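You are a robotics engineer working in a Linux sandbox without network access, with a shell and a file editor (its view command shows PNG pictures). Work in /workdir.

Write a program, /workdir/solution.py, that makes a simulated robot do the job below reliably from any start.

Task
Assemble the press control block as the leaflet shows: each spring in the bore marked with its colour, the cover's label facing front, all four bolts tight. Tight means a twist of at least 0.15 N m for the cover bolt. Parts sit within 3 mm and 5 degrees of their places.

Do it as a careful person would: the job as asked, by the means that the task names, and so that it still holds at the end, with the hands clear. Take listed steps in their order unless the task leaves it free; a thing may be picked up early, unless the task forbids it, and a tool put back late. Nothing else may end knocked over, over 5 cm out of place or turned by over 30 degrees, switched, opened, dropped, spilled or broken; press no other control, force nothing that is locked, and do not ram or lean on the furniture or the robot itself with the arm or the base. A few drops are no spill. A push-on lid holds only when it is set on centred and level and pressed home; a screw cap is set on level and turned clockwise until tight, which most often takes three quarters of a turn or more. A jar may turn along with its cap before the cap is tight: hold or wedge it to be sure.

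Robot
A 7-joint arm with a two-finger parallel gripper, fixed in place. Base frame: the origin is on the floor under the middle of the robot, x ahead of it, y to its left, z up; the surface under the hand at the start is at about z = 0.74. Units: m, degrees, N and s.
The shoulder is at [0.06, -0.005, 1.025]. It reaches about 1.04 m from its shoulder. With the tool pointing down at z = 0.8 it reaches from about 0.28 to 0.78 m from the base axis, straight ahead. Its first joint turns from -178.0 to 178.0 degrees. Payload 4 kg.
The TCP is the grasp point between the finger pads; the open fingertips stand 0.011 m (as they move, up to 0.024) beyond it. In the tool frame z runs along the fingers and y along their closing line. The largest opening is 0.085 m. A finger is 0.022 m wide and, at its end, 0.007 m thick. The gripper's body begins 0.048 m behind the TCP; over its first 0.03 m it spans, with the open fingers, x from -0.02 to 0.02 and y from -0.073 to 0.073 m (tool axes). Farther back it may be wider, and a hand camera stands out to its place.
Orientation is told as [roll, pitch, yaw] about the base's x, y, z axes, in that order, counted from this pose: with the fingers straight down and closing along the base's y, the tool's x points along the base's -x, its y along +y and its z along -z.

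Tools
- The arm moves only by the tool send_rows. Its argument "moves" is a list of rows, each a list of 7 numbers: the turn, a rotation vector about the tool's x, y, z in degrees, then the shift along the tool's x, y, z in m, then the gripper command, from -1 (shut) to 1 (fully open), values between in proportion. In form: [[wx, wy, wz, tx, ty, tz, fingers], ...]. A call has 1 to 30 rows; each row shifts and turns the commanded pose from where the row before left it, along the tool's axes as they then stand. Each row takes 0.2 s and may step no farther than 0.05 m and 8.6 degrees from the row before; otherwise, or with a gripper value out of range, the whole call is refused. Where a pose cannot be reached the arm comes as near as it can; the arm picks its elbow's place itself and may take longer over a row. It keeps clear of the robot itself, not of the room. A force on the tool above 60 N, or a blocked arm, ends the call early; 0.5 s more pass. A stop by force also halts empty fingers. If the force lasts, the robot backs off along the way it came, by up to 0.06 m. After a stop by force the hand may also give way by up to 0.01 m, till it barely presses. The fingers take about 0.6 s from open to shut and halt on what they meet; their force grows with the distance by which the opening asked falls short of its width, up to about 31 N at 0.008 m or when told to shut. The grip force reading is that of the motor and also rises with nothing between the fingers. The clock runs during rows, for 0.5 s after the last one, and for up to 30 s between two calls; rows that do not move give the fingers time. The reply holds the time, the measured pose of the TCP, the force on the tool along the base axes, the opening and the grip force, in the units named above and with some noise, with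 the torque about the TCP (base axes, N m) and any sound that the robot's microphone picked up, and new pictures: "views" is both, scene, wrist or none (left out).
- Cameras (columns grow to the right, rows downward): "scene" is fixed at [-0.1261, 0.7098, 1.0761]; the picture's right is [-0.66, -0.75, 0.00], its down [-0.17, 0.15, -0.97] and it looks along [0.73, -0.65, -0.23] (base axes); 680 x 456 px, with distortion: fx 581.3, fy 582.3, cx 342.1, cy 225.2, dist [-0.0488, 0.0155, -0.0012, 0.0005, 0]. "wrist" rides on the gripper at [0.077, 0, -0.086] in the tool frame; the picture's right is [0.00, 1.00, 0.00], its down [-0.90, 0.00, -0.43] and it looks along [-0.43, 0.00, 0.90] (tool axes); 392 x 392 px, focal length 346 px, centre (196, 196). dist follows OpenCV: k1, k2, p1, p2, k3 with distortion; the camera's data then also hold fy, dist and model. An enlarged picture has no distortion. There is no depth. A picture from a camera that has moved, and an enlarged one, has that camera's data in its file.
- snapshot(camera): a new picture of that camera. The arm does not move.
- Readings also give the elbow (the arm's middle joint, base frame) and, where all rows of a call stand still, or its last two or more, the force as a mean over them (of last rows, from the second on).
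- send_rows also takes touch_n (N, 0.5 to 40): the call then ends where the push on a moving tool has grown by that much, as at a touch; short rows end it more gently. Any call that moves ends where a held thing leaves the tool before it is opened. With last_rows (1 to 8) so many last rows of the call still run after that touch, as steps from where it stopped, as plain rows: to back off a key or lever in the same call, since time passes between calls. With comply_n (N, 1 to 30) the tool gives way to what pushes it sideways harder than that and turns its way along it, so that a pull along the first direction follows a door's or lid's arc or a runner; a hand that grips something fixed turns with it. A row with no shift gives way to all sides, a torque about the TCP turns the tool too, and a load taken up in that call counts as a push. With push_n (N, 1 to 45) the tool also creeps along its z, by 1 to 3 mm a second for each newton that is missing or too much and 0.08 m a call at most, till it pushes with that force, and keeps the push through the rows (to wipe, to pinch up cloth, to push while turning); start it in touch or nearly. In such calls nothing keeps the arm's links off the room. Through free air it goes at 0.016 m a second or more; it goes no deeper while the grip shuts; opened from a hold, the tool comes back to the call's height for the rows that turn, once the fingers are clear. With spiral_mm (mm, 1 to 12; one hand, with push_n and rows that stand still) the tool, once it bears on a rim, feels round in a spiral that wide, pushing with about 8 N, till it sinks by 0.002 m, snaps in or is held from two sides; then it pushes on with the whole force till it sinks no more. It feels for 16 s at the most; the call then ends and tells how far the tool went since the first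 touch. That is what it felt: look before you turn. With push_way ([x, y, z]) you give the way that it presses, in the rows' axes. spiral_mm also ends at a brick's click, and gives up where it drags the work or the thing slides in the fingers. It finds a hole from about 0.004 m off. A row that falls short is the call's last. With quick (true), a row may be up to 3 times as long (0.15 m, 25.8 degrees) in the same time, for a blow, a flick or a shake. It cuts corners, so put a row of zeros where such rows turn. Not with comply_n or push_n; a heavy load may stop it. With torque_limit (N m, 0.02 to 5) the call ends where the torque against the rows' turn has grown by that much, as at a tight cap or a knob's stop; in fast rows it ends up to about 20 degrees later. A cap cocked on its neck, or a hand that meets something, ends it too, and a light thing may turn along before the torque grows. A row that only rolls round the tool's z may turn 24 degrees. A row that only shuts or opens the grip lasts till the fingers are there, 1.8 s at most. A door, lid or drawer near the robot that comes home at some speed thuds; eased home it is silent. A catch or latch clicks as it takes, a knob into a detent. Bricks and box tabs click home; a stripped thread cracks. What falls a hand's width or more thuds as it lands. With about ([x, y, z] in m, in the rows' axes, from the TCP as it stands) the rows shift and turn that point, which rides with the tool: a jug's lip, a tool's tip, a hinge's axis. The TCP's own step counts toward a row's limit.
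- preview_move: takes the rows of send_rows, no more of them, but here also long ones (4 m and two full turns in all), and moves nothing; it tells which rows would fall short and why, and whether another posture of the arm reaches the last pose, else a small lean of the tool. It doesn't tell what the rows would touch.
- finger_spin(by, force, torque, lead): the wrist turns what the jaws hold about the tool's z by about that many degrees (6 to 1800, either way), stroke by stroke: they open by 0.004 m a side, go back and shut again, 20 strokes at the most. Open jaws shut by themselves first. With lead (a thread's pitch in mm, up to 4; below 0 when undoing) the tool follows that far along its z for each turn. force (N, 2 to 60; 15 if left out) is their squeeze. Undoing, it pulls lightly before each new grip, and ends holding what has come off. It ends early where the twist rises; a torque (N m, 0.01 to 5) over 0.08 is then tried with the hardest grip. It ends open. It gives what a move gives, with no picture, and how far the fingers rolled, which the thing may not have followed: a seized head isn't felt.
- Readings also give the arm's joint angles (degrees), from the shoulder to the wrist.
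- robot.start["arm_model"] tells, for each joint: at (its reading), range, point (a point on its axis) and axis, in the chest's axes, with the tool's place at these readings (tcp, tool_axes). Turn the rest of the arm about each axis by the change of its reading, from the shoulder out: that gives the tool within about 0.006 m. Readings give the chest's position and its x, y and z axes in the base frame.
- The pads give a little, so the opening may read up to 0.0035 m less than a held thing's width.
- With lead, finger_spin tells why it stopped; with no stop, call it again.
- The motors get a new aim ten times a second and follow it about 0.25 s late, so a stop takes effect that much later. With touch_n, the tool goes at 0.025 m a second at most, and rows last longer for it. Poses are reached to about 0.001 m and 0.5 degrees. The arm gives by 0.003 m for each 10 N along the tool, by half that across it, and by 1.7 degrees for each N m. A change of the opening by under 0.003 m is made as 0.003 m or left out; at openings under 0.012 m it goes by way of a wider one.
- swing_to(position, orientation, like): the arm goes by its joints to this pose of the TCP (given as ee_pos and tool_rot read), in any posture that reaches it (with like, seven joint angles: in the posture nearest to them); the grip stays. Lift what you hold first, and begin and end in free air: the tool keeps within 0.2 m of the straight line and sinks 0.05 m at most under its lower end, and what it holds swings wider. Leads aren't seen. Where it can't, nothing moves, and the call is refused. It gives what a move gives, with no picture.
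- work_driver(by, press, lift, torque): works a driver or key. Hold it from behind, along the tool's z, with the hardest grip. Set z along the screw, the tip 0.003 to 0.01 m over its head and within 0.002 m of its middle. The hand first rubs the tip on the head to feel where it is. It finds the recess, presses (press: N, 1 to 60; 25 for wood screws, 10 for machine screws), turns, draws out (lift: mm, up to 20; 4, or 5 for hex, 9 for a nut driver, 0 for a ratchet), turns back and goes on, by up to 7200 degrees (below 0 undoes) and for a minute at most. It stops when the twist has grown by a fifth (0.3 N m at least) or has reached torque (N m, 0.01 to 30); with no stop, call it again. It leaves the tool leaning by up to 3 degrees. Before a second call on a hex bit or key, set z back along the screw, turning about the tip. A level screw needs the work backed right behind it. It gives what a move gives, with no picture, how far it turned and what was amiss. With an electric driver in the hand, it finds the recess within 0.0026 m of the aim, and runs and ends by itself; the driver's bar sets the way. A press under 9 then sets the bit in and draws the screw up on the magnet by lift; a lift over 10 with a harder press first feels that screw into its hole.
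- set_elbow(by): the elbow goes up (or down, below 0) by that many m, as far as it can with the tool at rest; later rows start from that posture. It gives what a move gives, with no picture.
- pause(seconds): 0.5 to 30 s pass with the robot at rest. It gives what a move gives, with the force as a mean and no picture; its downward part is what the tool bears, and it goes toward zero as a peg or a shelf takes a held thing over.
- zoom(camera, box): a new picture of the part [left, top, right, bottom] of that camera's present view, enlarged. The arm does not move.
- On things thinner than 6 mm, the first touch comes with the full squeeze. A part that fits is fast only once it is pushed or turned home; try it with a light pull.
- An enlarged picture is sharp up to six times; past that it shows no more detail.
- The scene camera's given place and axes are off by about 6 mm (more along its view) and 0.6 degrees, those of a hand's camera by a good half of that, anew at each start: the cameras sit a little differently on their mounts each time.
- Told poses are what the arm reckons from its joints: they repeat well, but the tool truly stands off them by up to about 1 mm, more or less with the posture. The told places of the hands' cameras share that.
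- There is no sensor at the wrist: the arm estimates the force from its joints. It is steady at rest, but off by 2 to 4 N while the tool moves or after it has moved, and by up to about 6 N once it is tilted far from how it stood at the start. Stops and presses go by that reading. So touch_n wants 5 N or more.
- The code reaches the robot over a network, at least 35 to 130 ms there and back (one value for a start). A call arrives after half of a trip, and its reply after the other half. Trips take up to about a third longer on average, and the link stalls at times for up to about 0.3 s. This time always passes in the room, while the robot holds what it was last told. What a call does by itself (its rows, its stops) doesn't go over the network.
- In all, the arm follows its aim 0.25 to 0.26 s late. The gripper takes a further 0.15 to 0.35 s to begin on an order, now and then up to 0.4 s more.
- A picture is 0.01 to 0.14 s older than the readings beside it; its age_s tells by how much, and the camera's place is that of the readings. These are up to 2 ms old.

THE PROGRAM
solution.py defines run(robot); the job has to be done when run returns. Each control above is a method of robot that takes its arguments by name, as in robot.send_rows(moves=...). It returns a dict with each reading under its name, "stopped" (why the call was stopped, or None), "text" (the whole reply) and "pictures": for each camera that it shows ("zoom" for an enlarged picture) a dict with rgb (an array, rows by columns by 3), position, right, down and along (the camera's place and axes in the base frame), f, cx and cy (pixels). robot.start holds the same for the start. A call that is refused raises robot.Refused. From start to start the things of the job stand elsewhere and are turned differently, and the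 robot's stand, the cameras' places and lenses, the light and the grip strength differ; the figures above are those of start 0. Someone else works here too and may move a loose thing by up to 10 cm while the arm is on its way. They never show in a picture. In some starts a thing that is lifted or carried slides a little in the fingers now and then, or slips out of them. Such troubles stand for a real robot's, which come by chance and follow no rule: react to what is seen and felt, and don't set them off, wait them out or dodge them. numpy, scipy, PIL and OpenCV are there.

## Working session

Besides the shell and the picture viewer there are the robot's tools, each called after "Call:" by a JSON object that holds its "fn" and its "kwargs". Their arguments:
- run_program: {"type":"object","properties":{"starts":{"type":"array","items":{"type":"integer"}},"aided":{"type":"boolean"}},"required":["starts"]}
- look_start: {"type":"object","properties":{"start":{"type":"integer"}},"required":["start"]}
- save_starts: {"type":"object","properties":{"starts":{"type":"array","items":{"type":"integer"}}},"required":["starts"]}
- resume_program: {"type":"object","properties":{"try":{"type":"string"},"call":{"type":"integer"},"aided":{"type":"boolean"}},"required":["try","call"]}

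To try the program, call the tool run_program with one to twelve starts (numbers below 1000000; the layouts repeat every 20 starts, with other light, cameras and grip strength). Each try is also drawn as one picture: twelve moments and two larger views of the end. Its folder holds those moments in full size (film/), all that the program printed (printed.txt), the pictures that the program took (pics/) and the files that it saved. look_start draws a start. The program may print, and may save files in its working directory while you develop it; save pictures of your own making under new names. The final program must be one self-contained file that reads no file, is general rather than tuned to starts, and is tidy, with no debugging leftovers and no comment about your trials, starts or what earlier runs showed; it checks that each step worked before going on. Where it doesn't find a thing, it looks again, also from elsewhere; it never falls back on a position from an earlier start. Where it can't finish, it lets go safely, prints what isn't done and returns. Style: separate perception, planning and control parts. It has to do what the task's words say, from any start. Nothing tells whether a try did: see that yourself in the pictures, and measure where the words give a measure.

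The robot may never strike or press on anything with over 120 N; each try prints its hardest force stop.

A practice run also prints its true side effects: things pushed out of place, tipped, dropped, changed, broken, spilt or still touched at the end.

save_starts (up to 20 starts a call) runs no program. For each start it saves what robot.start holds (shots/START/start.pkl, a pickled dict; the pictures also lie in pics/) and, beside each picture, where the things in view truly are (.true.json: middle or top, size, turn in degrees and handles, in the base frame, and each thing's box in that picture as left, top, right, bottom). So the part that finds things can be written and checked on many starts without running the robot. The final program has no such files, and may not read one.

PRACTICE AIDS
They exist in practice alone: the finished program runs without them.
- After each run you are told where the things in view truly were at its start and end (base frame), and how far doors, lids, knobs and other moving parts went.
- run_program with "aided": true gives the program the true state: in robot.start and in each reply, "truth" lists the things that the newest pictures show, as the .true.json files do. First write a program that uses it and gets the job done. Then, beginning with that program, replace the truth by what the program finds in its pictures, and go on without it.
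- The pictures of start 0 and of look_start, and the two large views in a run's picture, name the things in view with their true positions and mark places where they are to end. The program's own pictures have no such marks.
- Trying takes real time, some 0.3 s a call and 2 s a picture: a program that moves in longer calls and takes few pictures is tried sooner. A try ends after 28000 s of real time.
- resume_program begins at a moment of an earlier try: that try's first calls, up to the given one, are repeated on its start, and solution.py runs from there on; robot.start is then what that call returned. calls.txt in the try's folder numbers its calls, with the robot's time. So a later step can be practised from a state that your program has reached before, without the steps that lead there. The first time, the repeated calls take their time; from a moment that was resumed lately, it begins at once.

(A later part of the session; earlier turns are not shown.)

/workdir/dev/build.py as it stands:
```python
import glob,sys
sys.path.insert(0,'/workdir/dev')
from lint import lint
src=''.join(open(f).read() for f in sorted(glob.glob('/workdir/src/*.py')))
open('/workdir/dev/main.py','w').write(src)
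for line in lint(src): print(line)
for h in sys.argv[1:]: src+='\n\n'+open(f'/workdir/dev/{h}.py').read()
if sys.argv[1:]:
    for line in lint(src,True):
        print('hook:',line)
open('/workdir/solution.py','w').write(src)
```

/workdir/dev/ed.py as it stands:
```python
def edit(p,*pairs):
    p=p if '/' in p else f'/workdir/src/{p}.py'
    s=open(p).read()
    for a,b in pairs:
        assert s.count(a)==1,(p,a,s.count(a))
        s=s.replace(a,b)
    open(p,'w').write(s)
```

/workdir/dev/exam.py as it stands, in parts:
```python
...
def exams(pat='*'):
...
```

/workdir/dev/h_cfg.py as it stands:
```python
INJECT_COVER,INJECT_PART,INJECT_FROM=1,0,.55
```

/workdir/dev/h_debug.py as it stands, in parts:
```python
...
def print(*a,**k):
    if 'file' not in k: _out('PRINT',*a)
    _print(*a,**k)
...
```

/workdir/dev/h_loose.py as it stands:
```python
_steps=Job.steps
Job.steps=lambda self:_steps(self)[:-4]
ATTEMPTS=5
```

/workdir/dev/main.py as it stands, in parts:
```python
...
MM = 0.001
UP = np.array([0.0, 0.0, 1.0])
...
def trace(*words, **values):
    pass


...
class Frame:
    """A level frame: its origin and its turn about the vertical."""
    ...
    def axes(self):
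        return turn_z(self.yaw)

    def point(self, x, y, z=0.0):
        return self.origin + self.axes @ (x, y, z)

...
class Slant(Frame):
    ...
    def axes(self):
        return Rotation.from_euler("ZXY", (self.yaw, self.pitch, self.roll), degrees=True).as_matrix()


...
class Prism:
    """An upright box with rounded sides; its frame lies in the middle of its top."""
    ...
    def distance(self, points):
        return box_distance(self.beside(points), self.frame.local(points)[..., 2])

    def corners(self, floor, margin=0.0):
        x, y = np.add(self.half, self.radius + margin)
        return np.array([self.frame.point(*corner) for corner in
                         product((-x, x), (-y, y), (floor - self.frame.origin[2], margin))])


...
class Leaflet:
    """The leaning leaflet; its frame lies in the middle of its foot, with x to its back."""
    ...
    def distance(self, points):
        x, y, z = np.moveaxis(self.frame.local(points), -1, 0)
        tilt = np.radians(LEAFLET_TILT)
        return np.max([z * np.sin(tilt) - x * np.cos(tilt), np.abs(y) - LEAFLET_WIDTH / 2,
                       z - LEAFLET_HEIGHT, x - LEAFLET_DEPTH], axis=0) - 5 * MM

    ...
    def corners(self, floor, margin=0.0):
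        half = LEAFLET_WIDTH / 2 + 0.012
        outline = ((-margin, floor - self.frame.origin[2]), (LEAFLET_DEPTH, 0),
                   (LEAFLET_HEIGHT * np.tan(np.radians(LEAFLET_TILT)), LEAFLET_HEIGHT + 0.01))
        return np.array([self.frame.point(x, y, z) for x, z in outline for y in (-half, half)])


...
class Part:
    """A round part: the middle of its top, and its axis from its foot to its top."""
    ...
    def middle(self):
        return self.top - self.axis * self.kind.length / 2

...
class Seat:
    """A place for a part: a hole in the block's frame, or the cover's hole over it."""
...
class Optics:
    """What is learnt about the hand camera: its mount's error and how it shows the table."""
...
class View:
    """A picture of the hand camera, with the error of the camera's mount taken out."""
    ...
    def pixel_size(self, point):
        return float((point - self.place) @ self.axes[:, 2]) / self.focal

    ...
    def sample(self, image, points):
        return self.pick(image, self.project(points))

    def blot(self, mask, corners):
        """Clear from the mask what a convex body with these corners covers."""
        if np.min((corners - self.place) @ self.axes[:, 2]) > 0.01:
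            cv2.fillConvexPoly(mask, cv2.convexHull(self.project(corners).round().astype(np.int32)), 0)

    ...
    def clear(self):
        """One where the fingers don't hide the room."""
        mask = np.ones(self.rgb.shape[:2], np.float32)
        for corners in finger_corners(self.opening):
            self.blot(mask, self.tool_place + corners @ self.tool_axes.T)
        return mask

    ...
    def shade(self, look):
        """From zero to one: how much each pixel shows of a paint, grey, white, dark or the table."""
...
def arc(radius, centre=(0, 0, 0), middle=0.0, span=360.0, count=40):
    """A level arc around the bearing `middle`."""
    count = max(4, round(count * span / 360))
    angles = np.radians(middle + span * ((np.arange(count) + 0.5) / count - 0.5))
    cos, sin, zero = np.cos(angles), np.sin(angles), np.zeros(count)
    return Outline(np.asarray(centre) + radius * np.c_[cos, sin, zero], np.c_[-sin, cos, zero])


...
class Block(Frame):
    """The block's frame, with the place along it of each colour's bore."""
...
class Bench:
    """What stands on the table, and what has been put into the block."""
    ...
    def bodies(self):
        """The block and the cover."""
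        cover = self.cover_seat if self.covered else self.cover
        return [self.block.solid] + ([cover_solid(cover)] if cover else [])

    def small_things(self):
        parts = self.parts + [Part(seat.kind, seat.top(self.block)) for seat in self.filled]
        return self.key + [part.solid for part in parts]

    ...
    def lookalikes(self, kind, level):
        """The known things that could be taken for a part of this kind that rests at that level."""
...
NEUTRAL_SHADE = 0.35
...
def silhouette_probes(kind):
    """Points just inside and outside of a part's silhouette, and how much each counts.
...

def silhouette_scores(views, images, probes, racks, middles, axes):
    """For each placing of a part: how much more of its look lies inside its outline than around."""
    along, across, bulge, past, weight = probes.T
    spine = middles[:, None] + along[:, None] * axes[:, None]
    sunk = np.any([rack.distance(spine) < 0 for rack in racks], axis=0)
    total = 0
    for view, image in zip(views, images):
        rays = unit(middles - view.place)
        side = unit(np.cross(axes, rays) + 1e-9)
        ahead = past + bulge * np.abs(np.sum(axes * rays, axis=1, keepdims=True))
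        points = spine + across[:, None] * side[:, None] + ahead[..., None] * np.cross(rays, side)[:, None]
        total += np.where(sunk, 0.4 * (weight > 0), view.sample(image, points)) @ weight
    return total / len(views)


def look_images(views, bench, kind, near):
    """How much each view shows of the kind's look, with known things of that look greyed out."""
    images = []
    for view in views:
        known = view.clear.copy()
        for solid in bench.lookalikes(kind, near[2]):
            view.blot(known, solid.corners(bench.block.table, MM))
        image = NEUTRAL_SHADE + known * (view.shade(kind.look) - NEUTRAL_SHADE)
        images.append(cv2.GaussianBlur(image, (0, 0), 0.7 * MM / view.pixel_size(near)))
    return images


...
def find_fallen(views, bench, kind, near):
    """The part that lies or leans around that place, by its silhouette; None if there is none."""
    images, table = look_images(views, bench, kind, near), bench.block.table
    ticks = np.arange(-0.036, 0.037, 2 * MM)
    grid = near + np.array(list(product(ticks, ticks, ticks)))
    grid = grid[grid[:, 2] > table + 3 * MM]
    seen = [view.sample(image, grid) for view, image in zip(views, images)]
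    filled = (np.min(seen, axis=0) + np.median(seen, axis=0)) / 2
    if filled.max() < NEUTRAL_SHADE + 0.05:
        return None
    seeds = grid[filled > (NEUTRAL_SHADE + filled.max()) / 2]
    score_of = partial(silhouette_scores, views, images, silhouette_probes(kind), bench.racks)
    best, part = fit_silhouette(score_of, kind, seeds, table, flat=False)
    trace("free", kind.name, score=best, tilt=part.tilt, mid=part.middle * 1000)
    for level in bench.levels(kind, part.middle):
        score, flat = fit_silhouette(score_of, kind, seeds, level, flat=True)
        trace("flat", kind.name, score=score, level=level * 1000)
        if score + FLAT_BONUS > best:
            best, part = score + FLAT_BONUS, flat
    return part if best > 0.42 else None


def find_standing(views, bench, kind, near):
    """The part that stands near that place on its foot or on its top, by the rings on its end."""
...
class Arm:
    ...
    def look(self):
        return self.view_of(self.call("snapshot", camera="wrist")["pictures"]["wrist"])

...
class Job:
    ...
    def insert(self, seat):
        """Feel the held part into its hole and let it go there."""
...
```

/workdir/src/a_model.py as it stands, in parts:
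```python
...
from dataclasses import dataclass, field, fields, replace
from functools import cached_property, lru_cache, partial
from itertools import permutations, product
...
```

```bash
cd /workdir; cp dev/main.py dev/main_old.py; python3 - <<'E'
import sys; sys.path.insert(0,'dev')
from ed import edit
edit('a_model',("""        x, y = np.add(self.half, self.radius + margin)
        return np.array([self.frame.point(*corner) for corner in
                         product((-x, x), (-y, y), (floor - self.frame.origin[2], margin))])
""","""        ways = arc(1, count=16).points
        rim = np.sign(ways) * (*self.half, 0) + 1.02 * (self.radius + margin) * ways
        rim = self.frame.origin + rim @ self.frame.axes.T
        return np.vstack([rim + UP * margin, rim + UP * (floor - self.frame.origin[2])])
"""))
edit('e_stray',
("""def silhouette_scores(views, images, probes, racks, middles, axes):
    \"\"\"For each placing of a part: how much more of its look lies inside its outline than around.\"\"\"
""","""def silhouette_scores(views, images, probes, racks, middles, axes):
    \"\"\"For each placing of a part: how much more of its look lies inside its outline than around.\"\"\"
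"""),
("""        total += np.where(sunk, 0.4 * (weight > 0), view.sample(image, points)) @ weight
""","""        total += np.where(sunk, 0.4 * (weight > 0) - NEUTRAL_SHADE, view.sample(image, points)) @ weight
"""),
("""def look_images(views, bench, kind, near):
    \"\"\"How much each view shows of the kind's look, with known things of that look greyed out.\"\"\"
    images = []
    for view in views:
        known = view.clear.copy()
        for solid in bench.lookalikes(kind, near[2]):
            view.blot(known, solid.corners(bench.block.table, MM))
        image = NEUTRAL_SHADE + known * (view.shade(kind.look) - NEUTRAL_SHADE)
        images.append(cv2.GaussianBlur(image, (0, 0), 0.7 * MM / view.pixel_size(near)))
    return images
""","""def telling_mask(view, bench, kind, near):
    \"\"\"One where the view shows neither a finger nor a known thing of the kind's look.\"\"\"
    mask = view.clear.copy()
    for solid in bench.lookalikes(kind, near[2]):
        view.blot(mask, solid.corners(bench.block.table, MM))
    return mask


def overlaps(kind, solids, middles, axes):
    \"\"\"For each placing of a part: how deep it would stick in one of the solids.\"\"\"
    spheres = Part(kind, UP * kind.length / 2).spheres
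    centres = middles[:, None] + spheres[:, 2:3] * axes[:, None]
    return np.max([np.zeros(len(middles))] + [(spheres[:, 3] - solid.distance(centres)).max(axis=1)
                                              for solid in solids], axis=0)
"""),
("""    images, table = look_images(views, bench, kind, near), bench.block.table
""","""    masks, table = [telling_mask(view, bench, kind, near) for view in views], bench.block.table
    images = [cv2.GaussianBlur(mask * (view.shade(kind.look) - NEUTRAL_SHADE), (0, 0),
                               0.7 * MM / view.pixel_size(near)) for view, mask in zip(views, masks)]
"""),
("""    if filled.max() < NEUTRAL_SHADE + 0.05:
        return None
    seeds = grid[filled > (NEUTRAL_SHADE + filled.max()) / 2]
    score_of = partial(silhouette_scores, views, images, silhouette_probes(kind), bench.racks)
""","""    if filled.max() < 0.05:
        return None
    seeds, probes = grid[filled > filled.max() / 2], silhouette_probes(kind)
    solids = [solid for solid in bench.bodies() + bench.small_things() if solid.distance(near) < 0.08]

    def score_of(middles, axes):
        return (silhouette_scores(views, images, probes, bench.racks, middles, axes)
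                - 0.02 * np.clip(overlaps(kind, solids, middles, axes) / MM - 0.5, 0, 8))

"""),
("""    return part if best > 0.42 else None
""","""    probes[:, -1] *= (probes[:, -1] > 0) - NEUTRAL_SHADE
    in_view = silhouette_scores(views, masks, probes, [], part.middle[None], part.axis[None])[0]
    trace("fallen", best=best, in_view=in_view)
    return part if best > 0.42 * max(in_view, 0.7) else None
"""))
E
python3 dev/build.py; cd dev; cat > bench_fallen.py <<'E'
from exam import *
import time, main_old as old, importlib
part=int(sys.argv[1]); log=[]
m.trace=lambda *w,**v: log.append((w[0],v)); olog=[]
old.trace=lambda *w,**v: olog.append((w[0],v))
def oldrun(e):
    op=old.Optics(*e['optics']); V=[old.View(p,w,op) for p,w in e['views']]; d=e['bench']
    K={k.name:k for k in old.PARTS_LIST}; P=lambda s:old.Prism(old.Frame(s[0],s[1]),s[2],s[3])
    B=old.Bench(old.Block(*d['block']),d['leaflet'] and old.Leaflet(old.Frame(*d['leaflet'])),d['cover'] and old.Frame(*d['cover']),[P(s) for s in d['racks']],[P(s) for s in d['key']],[old.Part(K[n],t,a) for n,t,a in d['parts']],d['free'],[old.Seat(K[n],h,'') for n,h in d['filled']],d['covered'])
    return old.find_fallen(V,B,K[e['kind']],e['near'])
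def desc(p,T):
    if not p: return 'NONE'
    return 'tilt %.0f '%p.tilt+(str(np.round((p.middle-T['centre'])*1000).astype(int).tolist()) if T else 'at '+str(np.round(p.middle*1000).astype(int).tolist()))
for i,e in enumerate(exams(sys.argv[2])):
    if i%2!=part or not e['K']: continue
    try:
        if m.find_standing(e['V'],e['B'],e['K'],e['near']): continue
    except Exception as x: print(e['id'],x); continue
    log.clear(); olog.clear(); p=m.find_fallen(e['V'],e['B'],e['K'],e['near']); q=oldrun(e); T=e['T']
    f=[v for w,v in log if w=='fallen']
    print(e['id'],e['kind'],'T',T and T.get('tilt'),'| old',desc(q,T),'%.2f'%max([v['score']+.06*(w=='flat') for w,v in olog]+[0]),'| new',desc(p,T),*['%.2f/%.2f'%(v['best'],v['in_view']) for v in f],flush=True)
E
(OMP_NUM_THREADS=1 python3 bench_fallen.py 0 '*' > r0.txt 2>&1 &  OMP_NUM_THREADS=1 python3 bench_fallen.py 1 '*' > r1.txt 2>&1; wait); cat r0.txt r1.txt | sort | sed 's/_start/:/'
```

```text
unused global partial
022:15:1 poppet T 90 | old tilt 90 [0, 0, 0] 0.58 | new tilt 90 [0, 0, 0] 0.58/1.00
022:15:10 orifice T 90 | old tilt 90 [0, 2, 0] 0.85 | new tilt 90 [0, 2, 0] 0.85/1.00
022:15:11 orifice T 90 | old tilt 90 [0, 2, 0] 0.85 | new tilt 90 [0, 2, 0] 0.85/1.00
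022:15:16 red spring T 90 | old tilt 90 [0, 2, 0] 0.74 | new tilt 90 [0, 2, 0] 0.74/1.00
022:15:17 red spring T 90 | old tilt 90 [0, 2, 0] 0.74 | new tilt 90 [0, 2, 0] 0.74/1.00
022:15:5 dowel T 90 | old tilt 90 [1, 1, 0] 0.73 | new tilt 90 [1, 1, 0] 0.73/1.00
022:15:6 dowel T 90 | old tilt 90 [1, 1, 0] 0.75 | new tilt 90 [1, 1, 0] 0.75/1.00
022:19:1 poppet T 90 | old tilt 90 [-1, 1, 0] 0.60 | new tilt 90 [-1, 1, 0] 0.60/1.00
022:19:10 bolt T None | old tilt 87 at [632, 202, 745] 0.69 | new tilt 87 at [632, 202, 745] 0.69/1.00
022:19:13 orifice T None | old tilt 90 at [563, 101, 746] 0.86 | new tilt 90 at [563, 101, 746] 0.86/1.00
022:19:14 orifice T None | old tilt 90 at [563, 101, 746] 0.86 | new tilt 90 at [563, 101, 746] 0.86/1.00
022:19:18 red spring T None | old tilt 90 at [98, 653, 746] 0.71 | new tilt 90 at [98, 653, 746] 0.71/1.00
022:19:19 red spring T None | old tilt 90 at [97, 653, 746] 0.72 | new tilt 90 at [97, 653, 746] 0.72/1.00
022:19:4 cage T None | old tilt 90 at [191, 576, 755] 0.52 | new tilt 90 at [191, 576, 755] 0.52/1.00
022:19:9 bolt T None | old tilt 87 at [632, 202, 745] 0.68 | new tilt 87 at [632, 202, 745] 0.68/1.00
022:1:1 poppet T 90 | old tilt 90 [-2, -1, 1] 0.60 | new tilt 90 [-2, -1, 1] 0.60/1.00
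022:1:12 bolt T 86 | old tilt 87 [3, 2, 1] 0.60 | new tilt 87 [3, 2, 1] 0.60/1.00
022:1:13 bolt T 86 | old tilt 87 [4, 1, 1] 0.66 | new tilt 87 [4, 1, 1] 0.66/1.00
022:1:4 cage T 90 | old tilt 90 [1, 5, 0] 0.46 | new tilt 90 [1, 5, 0] 0.46/1.00
022:1:7 dowel T 90 | old tilt 90 [2, 2, 1] 0.69 | new tilt 90 [2, 2, 1] 0.69/1.00
022:1:8 dowel T 90 | old tilt 90 [2, 2, 1] 0.69 | new tilt 90 [2, 2, 1] 0.69/1.00
022:8:1 poppet T 90 | old tilt 90 [0, -1, 0] 0.59 | new tilt 90 [0, -1, 0] 0.59/1.00
022:8:10 red spring T 90 | old tilt 90 [1, 0, 0] 0.72 | new tilt 90 [1, 0, 0] 0.72/1.00
022:8:11 red spring T 90 | old tilt 90 [1, 0, 0] 0.72 | new tilt 90 [1, 0, 0] 0.72/1.00
022:8:6 orifice T 90 | old tilt 90 [1, 1, 0] 0.87 | new tilt 90 [1, 1, 0] 0.87/1.00
022:8:7 orifice T 90 | old tilt 90 [1, 1, 0] 0.87 | new tilt 90 [1, 1, 0] 0.87/1.00
024:14:0 cage T 90 | old tilt 90 [-1, -2, 0] 0.52 | new tilt 90 [-1, -2, 0] 0.52/1.00
024:14:2 green spring T 90 | old tilt 90 [0, -1, 0] 0.84 | new tilt 90 [0, -1, 0] 0.84/1.00
024:14:3 green spring T 90 | old tilt 90 [1, -1, 0] 0.81 | new tilt 90 [1, -1, 0] 0.81/1.00
024:14:4 green spring T 90 | old tilt 90 [0, -1, 0] 0.79 | new tilt 90 [0, -1, 0] 0.79/1.00
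024:5:0 green spring T 90 | old tilt 90 [0, 0, 0] 0.79 | new tilt 90 [-1, 0, 0] 0.79/1.00
024:5:1 green spring T 90 | old tilt 90 [-1, 0, 0] 0.83 | new tilt 90 [-1, 0, 0] 0.83/1.00
024:5:3 dowel T 90 | old tilt 90 [0, 0, 0] 0.70 | new tilt 90 [0, 0, 0] 0.70/0.90
024:5:4 dowel T 90 | old tilt 90 [-1, 0, 0] 0.73 | new tilt 90 [-1, 0, 0] 0.73/1.00
024:5:6 bolt T 86 | old tilt 87 [-2, 0, 0] 0.73 | new tilt 87 [-2, 0, 0] 0.73/1.00
024:5:7 bolt T 86 | old tilt 87 [-1, 1, 0] 0.69 | new tilt 87 [-1, 1, 0] 0.69/1.00
027:20:0 cage T 90 | old tilt 90 [-2, -2, 0] 0.51 | new tilt 90 [-2, -2, 0] 0.51/1.00
027:20:1 cage T 90 | old tilt 90 [2, 1, 1] 0.46 | new tilt 90 [2, 1, 1] 0.46/1.00
027:20:3 poppet T 90 | old tilt 90 [0, -1, 0] 0.66 | new tilt 90 [0, -1, 0] 0.66/1.00
027:20:5 bolt T 86 | old tilt 87 [0, 0, 1] 0.71 | new tilt 87 [0, 0, 1] 0.71/1.00
027:20:6 bolt T 86 | old tilt 87 [0, 0, 1] 0.68 | new tilt 87 [0, 0, 1] 0.68/1.00
035:43:0 poppet T 90 | old tilt 90 [0, 1, 0] 0.56 | new tilt 90 [0, 1, 0] 0.56/1.00
035:43:3 poppet T 90 | old tilt 90 [1, 0, 0] 0.58 | new tilt 90 [1, 0, 0] 0.58/1.00
035:43:5 bolt T 86 | old tilt 87 [-1, 0, 1] 0.68 | new tilt 87 [-1, 0, 1] 0.68/1.00
035:43:6 bolt T 86 | old tilt 87 [-1, 0, 1] 0.66 | new tilt 87 [-1, 0, 1] 0.66/1.00
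035:45:0 dowel T 90 | old tilt 90 [-1, 0, -1] 0.58 | new tilt 90 [-1, 0, -1] 0.58/0.63
035:45:1 dowel T 90 | old tilt 90 [-1, 0, -1] 0.57 | new tilt 90 [-1, 0, -1] 0.57/0.63
035:45:2 dowel T 90 | old tilt 90 [-1, 0, -1] 0.57 | new tilt 90 [-1, 0, -1] 0.57/0.62
035:45:3 dowel T 90 | old tilt 90 [-1, 0, -1] 0.57 | new tilt 90 [-1, 0, -1] 0.58/0.62
035:45:4 dowel T 90 | old tilt 90 [-1, 0, -1] 0.58 | new tilt 90 [-1, 0, -1] 0.58/0.62
035:45:5 dowel T 90 | old tilt 90 [-1, 0, -1] 0.57 | new tilt 90 [-1, 0, -1] 0.57/0.62
035:45:6 dowel T 90 | old tilt 90 [-1, 0, -1] 0.58 | new tilt 90 [-1, 0, -1] 0.58/0.63
036:53:1 poppet T 89 | old tilt 90 [1, 0, 0] 0.64 | new tilt 90 [1, 0, 0] 0.64/1.00
036:55:0 cage T 90 | old tilt 90 [-1, 2, -1] 0.51 | new tilt 90 [-1, 2, -1] 0.51/1.00
036:55:1 cage T 90 | old tilt 90 [-3, -1, -1] 0.49 | new tilt 90 [-3, -1, -1] 0.49/1.00
037:4:0 cage T 90 | old tilt 12 [-11, 0, 13] 0.43 | new tilt 12 [-11, 0, 13] 0.38/0.84
037:4:1 cage T 90 | old NONE 0.41 | new tilt 169 [-12, 1, 14] 0.37/0.84
037:4:2 cage T 90 | old tilt 90 [0, 2, 0] 0.45 | new tilt 90 [0, 2, 0] 0.45/0.93
037:4:3 cage T 90 | old tilt 90 [-2, -2, 0] 0.47 | new tilt 90 [-2, -2, 0] 0.47/1.00
037:4:5 poppet T 90 | old tilt 90 [0, 0, -1] 0.61 | new tilt 90 [0, 0, -1] 0.62/0.94
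037:4:6 poppet T 90 | old tilt 90 [2, -1, -1] 0.55 | new tilt 90 [2, -1, -1] 0.55/1.00
037:5:0 poppet T 89 | old tilt 90 [-2, -1, 0] 0.63 | new tilt 90 [-2, -1, 0] 0.63/1.00
037:5:1 poppet T 89 | old tilt 90 [-1, 0, 0] 0.60 | new tilt 90 [-1, 0, 0] 0.60/1.00
037:5:2 poppet T 89 | old tilt 90 [-2, -1, 0] 0.61 | new tilt 90 [-2, -1, 0] 0.61/1.00
037:5:3 poppet T 89 | old tilt 90 [-2, -1, 0] 0.61 | new tilt 90 [-2, -1, 0] 0.61/1.00
037:5:4 poppet T 89 | old tilt 90 [-2, -1, 0] 0.61 | new tilt 90 [-2, -1, 0] 0.61/1.00
037:5:5 poppet T 90 | old tilt 90 [-1, -1, 0] 0.61 | new tilt 90 [-1, -1, 0] 0.61/1.00
038:5:0 poppet T 89 | old tilt 90 [-1, 0, 0] 0.68 | new tilt 90 [-1, 0, 0] 0.68/1.00
038:5:1 poppet T 89 | old tilt 90 [0, 1, 0] 0.69 | new tilt 90 [0, 1, 0] 0.69/1.00
038:61:0 poppet T 90 | old tilt 90 [1, 0, 0] 0.70 | new tilt 90 [1, 0, 0] 0.70/1.00
038:67:0 cage T 90 | old tilt 90 [3, -1, -1] 0.48 | new tilt 90 [3, -1, -1] 0.48/1.00
038:70:0 dowel T 90 | old tilt 90 [1, 0, 0] 0.76 | new tilt 90 [1, 0, 0] 0.76/1.00
039:81:0 poppet T 90 | old tilt 90 [0, 0, 0] 0.65 | new tilt 90 [0, 0, 0] 0.65/1.00
039:99:0 orifice T 90 | old tilt 90 [0, 0, 0] 0.81 | new tilt 90 [0, 0, 0] 0.81/1.00
040:107:0 bolt T None | old tilt 87 at [667, -61, 745] 0.66 | new tilt 87 at [667, -61, 745] 0.66/1.00
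040:109:0 blue spring T None | old tilt 90 at [675, 125, 746] 0.83 | new tilt 90 at [675, 125, 746] 0.83/1.00
040:109:1 blue spring T None | old tilt 90 at [541, 177, 746] 0.84 | new tilt 90 at [541, 177, 746] 0.84/1.00
040:111:10 cage T None | old NONE 0.39 | new tilt 90 at [525, 147, 755] 0.34/0.75
040:111:11 cage T None | old NONE 0.40 | new tilt 90 at [526, 147, 755] 0.34/0.71
040:111:12 cage T None | old NONE 0.40 | new tilt 90 at [525, 147, 755] 0.34/0.75
040:111:13 cage T None | old NONE 0.41 | new tilt 90 at [527, 147, 755] 0.34/0.71
040:111:14 cage T None | old NONE 0.42 | new tilt 90 at [526, 147, 755] 0.36/0.75
040:111:15 cage T None | old NONE 0.41 | new tilt 90 at [527, 146, 755] 0.35/0.71
040:111:16 cage T None | old NONE 0.40 | new tilt 90 at [526, 146, 755] 0.34/0.71
040:111:17 cage T None | old NONE 0.42 | new tilt 90 at [525, 147, 755] 0.35/0.75
040:111:18 cage T None | old NONE 0.41 | new tilt 90 at [526, 146, 755] 0.34/0.71
040:111:19 cage T None | old NONE 0.41 | new tilt 90 at [525, 147, 755] 0.35/0.75
040:111:20 cage T None | old NONE 0.40 | new tilt 90 at [525, 147, 755] 0.34/0.75
040:111:21 cage T None | old NONE 0.40 | new tilt 90 at [526, 146, 755] 0.35/0.71
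040:111:3 cage T None | old NONE 0.41 | new tilt 90 at [524, 168, 755] 0.40/0.63
040:111:4 cage T None | old tilt 90 at [525, 169, 755] 0.42 | new tilt 90 at [523, 169, 755] 0.41/0.60
040:111:8 cage T None | old NONE 0.35 | new tilt 90 at [527, 146, 755] 0.32/0.59
040:111:9 cage T None | old NONE 0.36 | new tilt 90 at [525, 147, 755] 0.34/0.62
```

```bash
cd /workdir; sed -i 's/from functools import cached_property, lru_cache, partial/from functools import cached_property, lru_cache/' src/a_model.py; echo "INJECT_COVER,INJECT_PART,INJECT_FROM=0,.4,.7" > dev/h_cfg.py; sed -i 's/ATTEMPTS=5/ATTEMPTS=4/' dev/h_loose.py
python3 dev/build.py h_debug h_loose h_cfg h_inject
```

```text
(no output)
```

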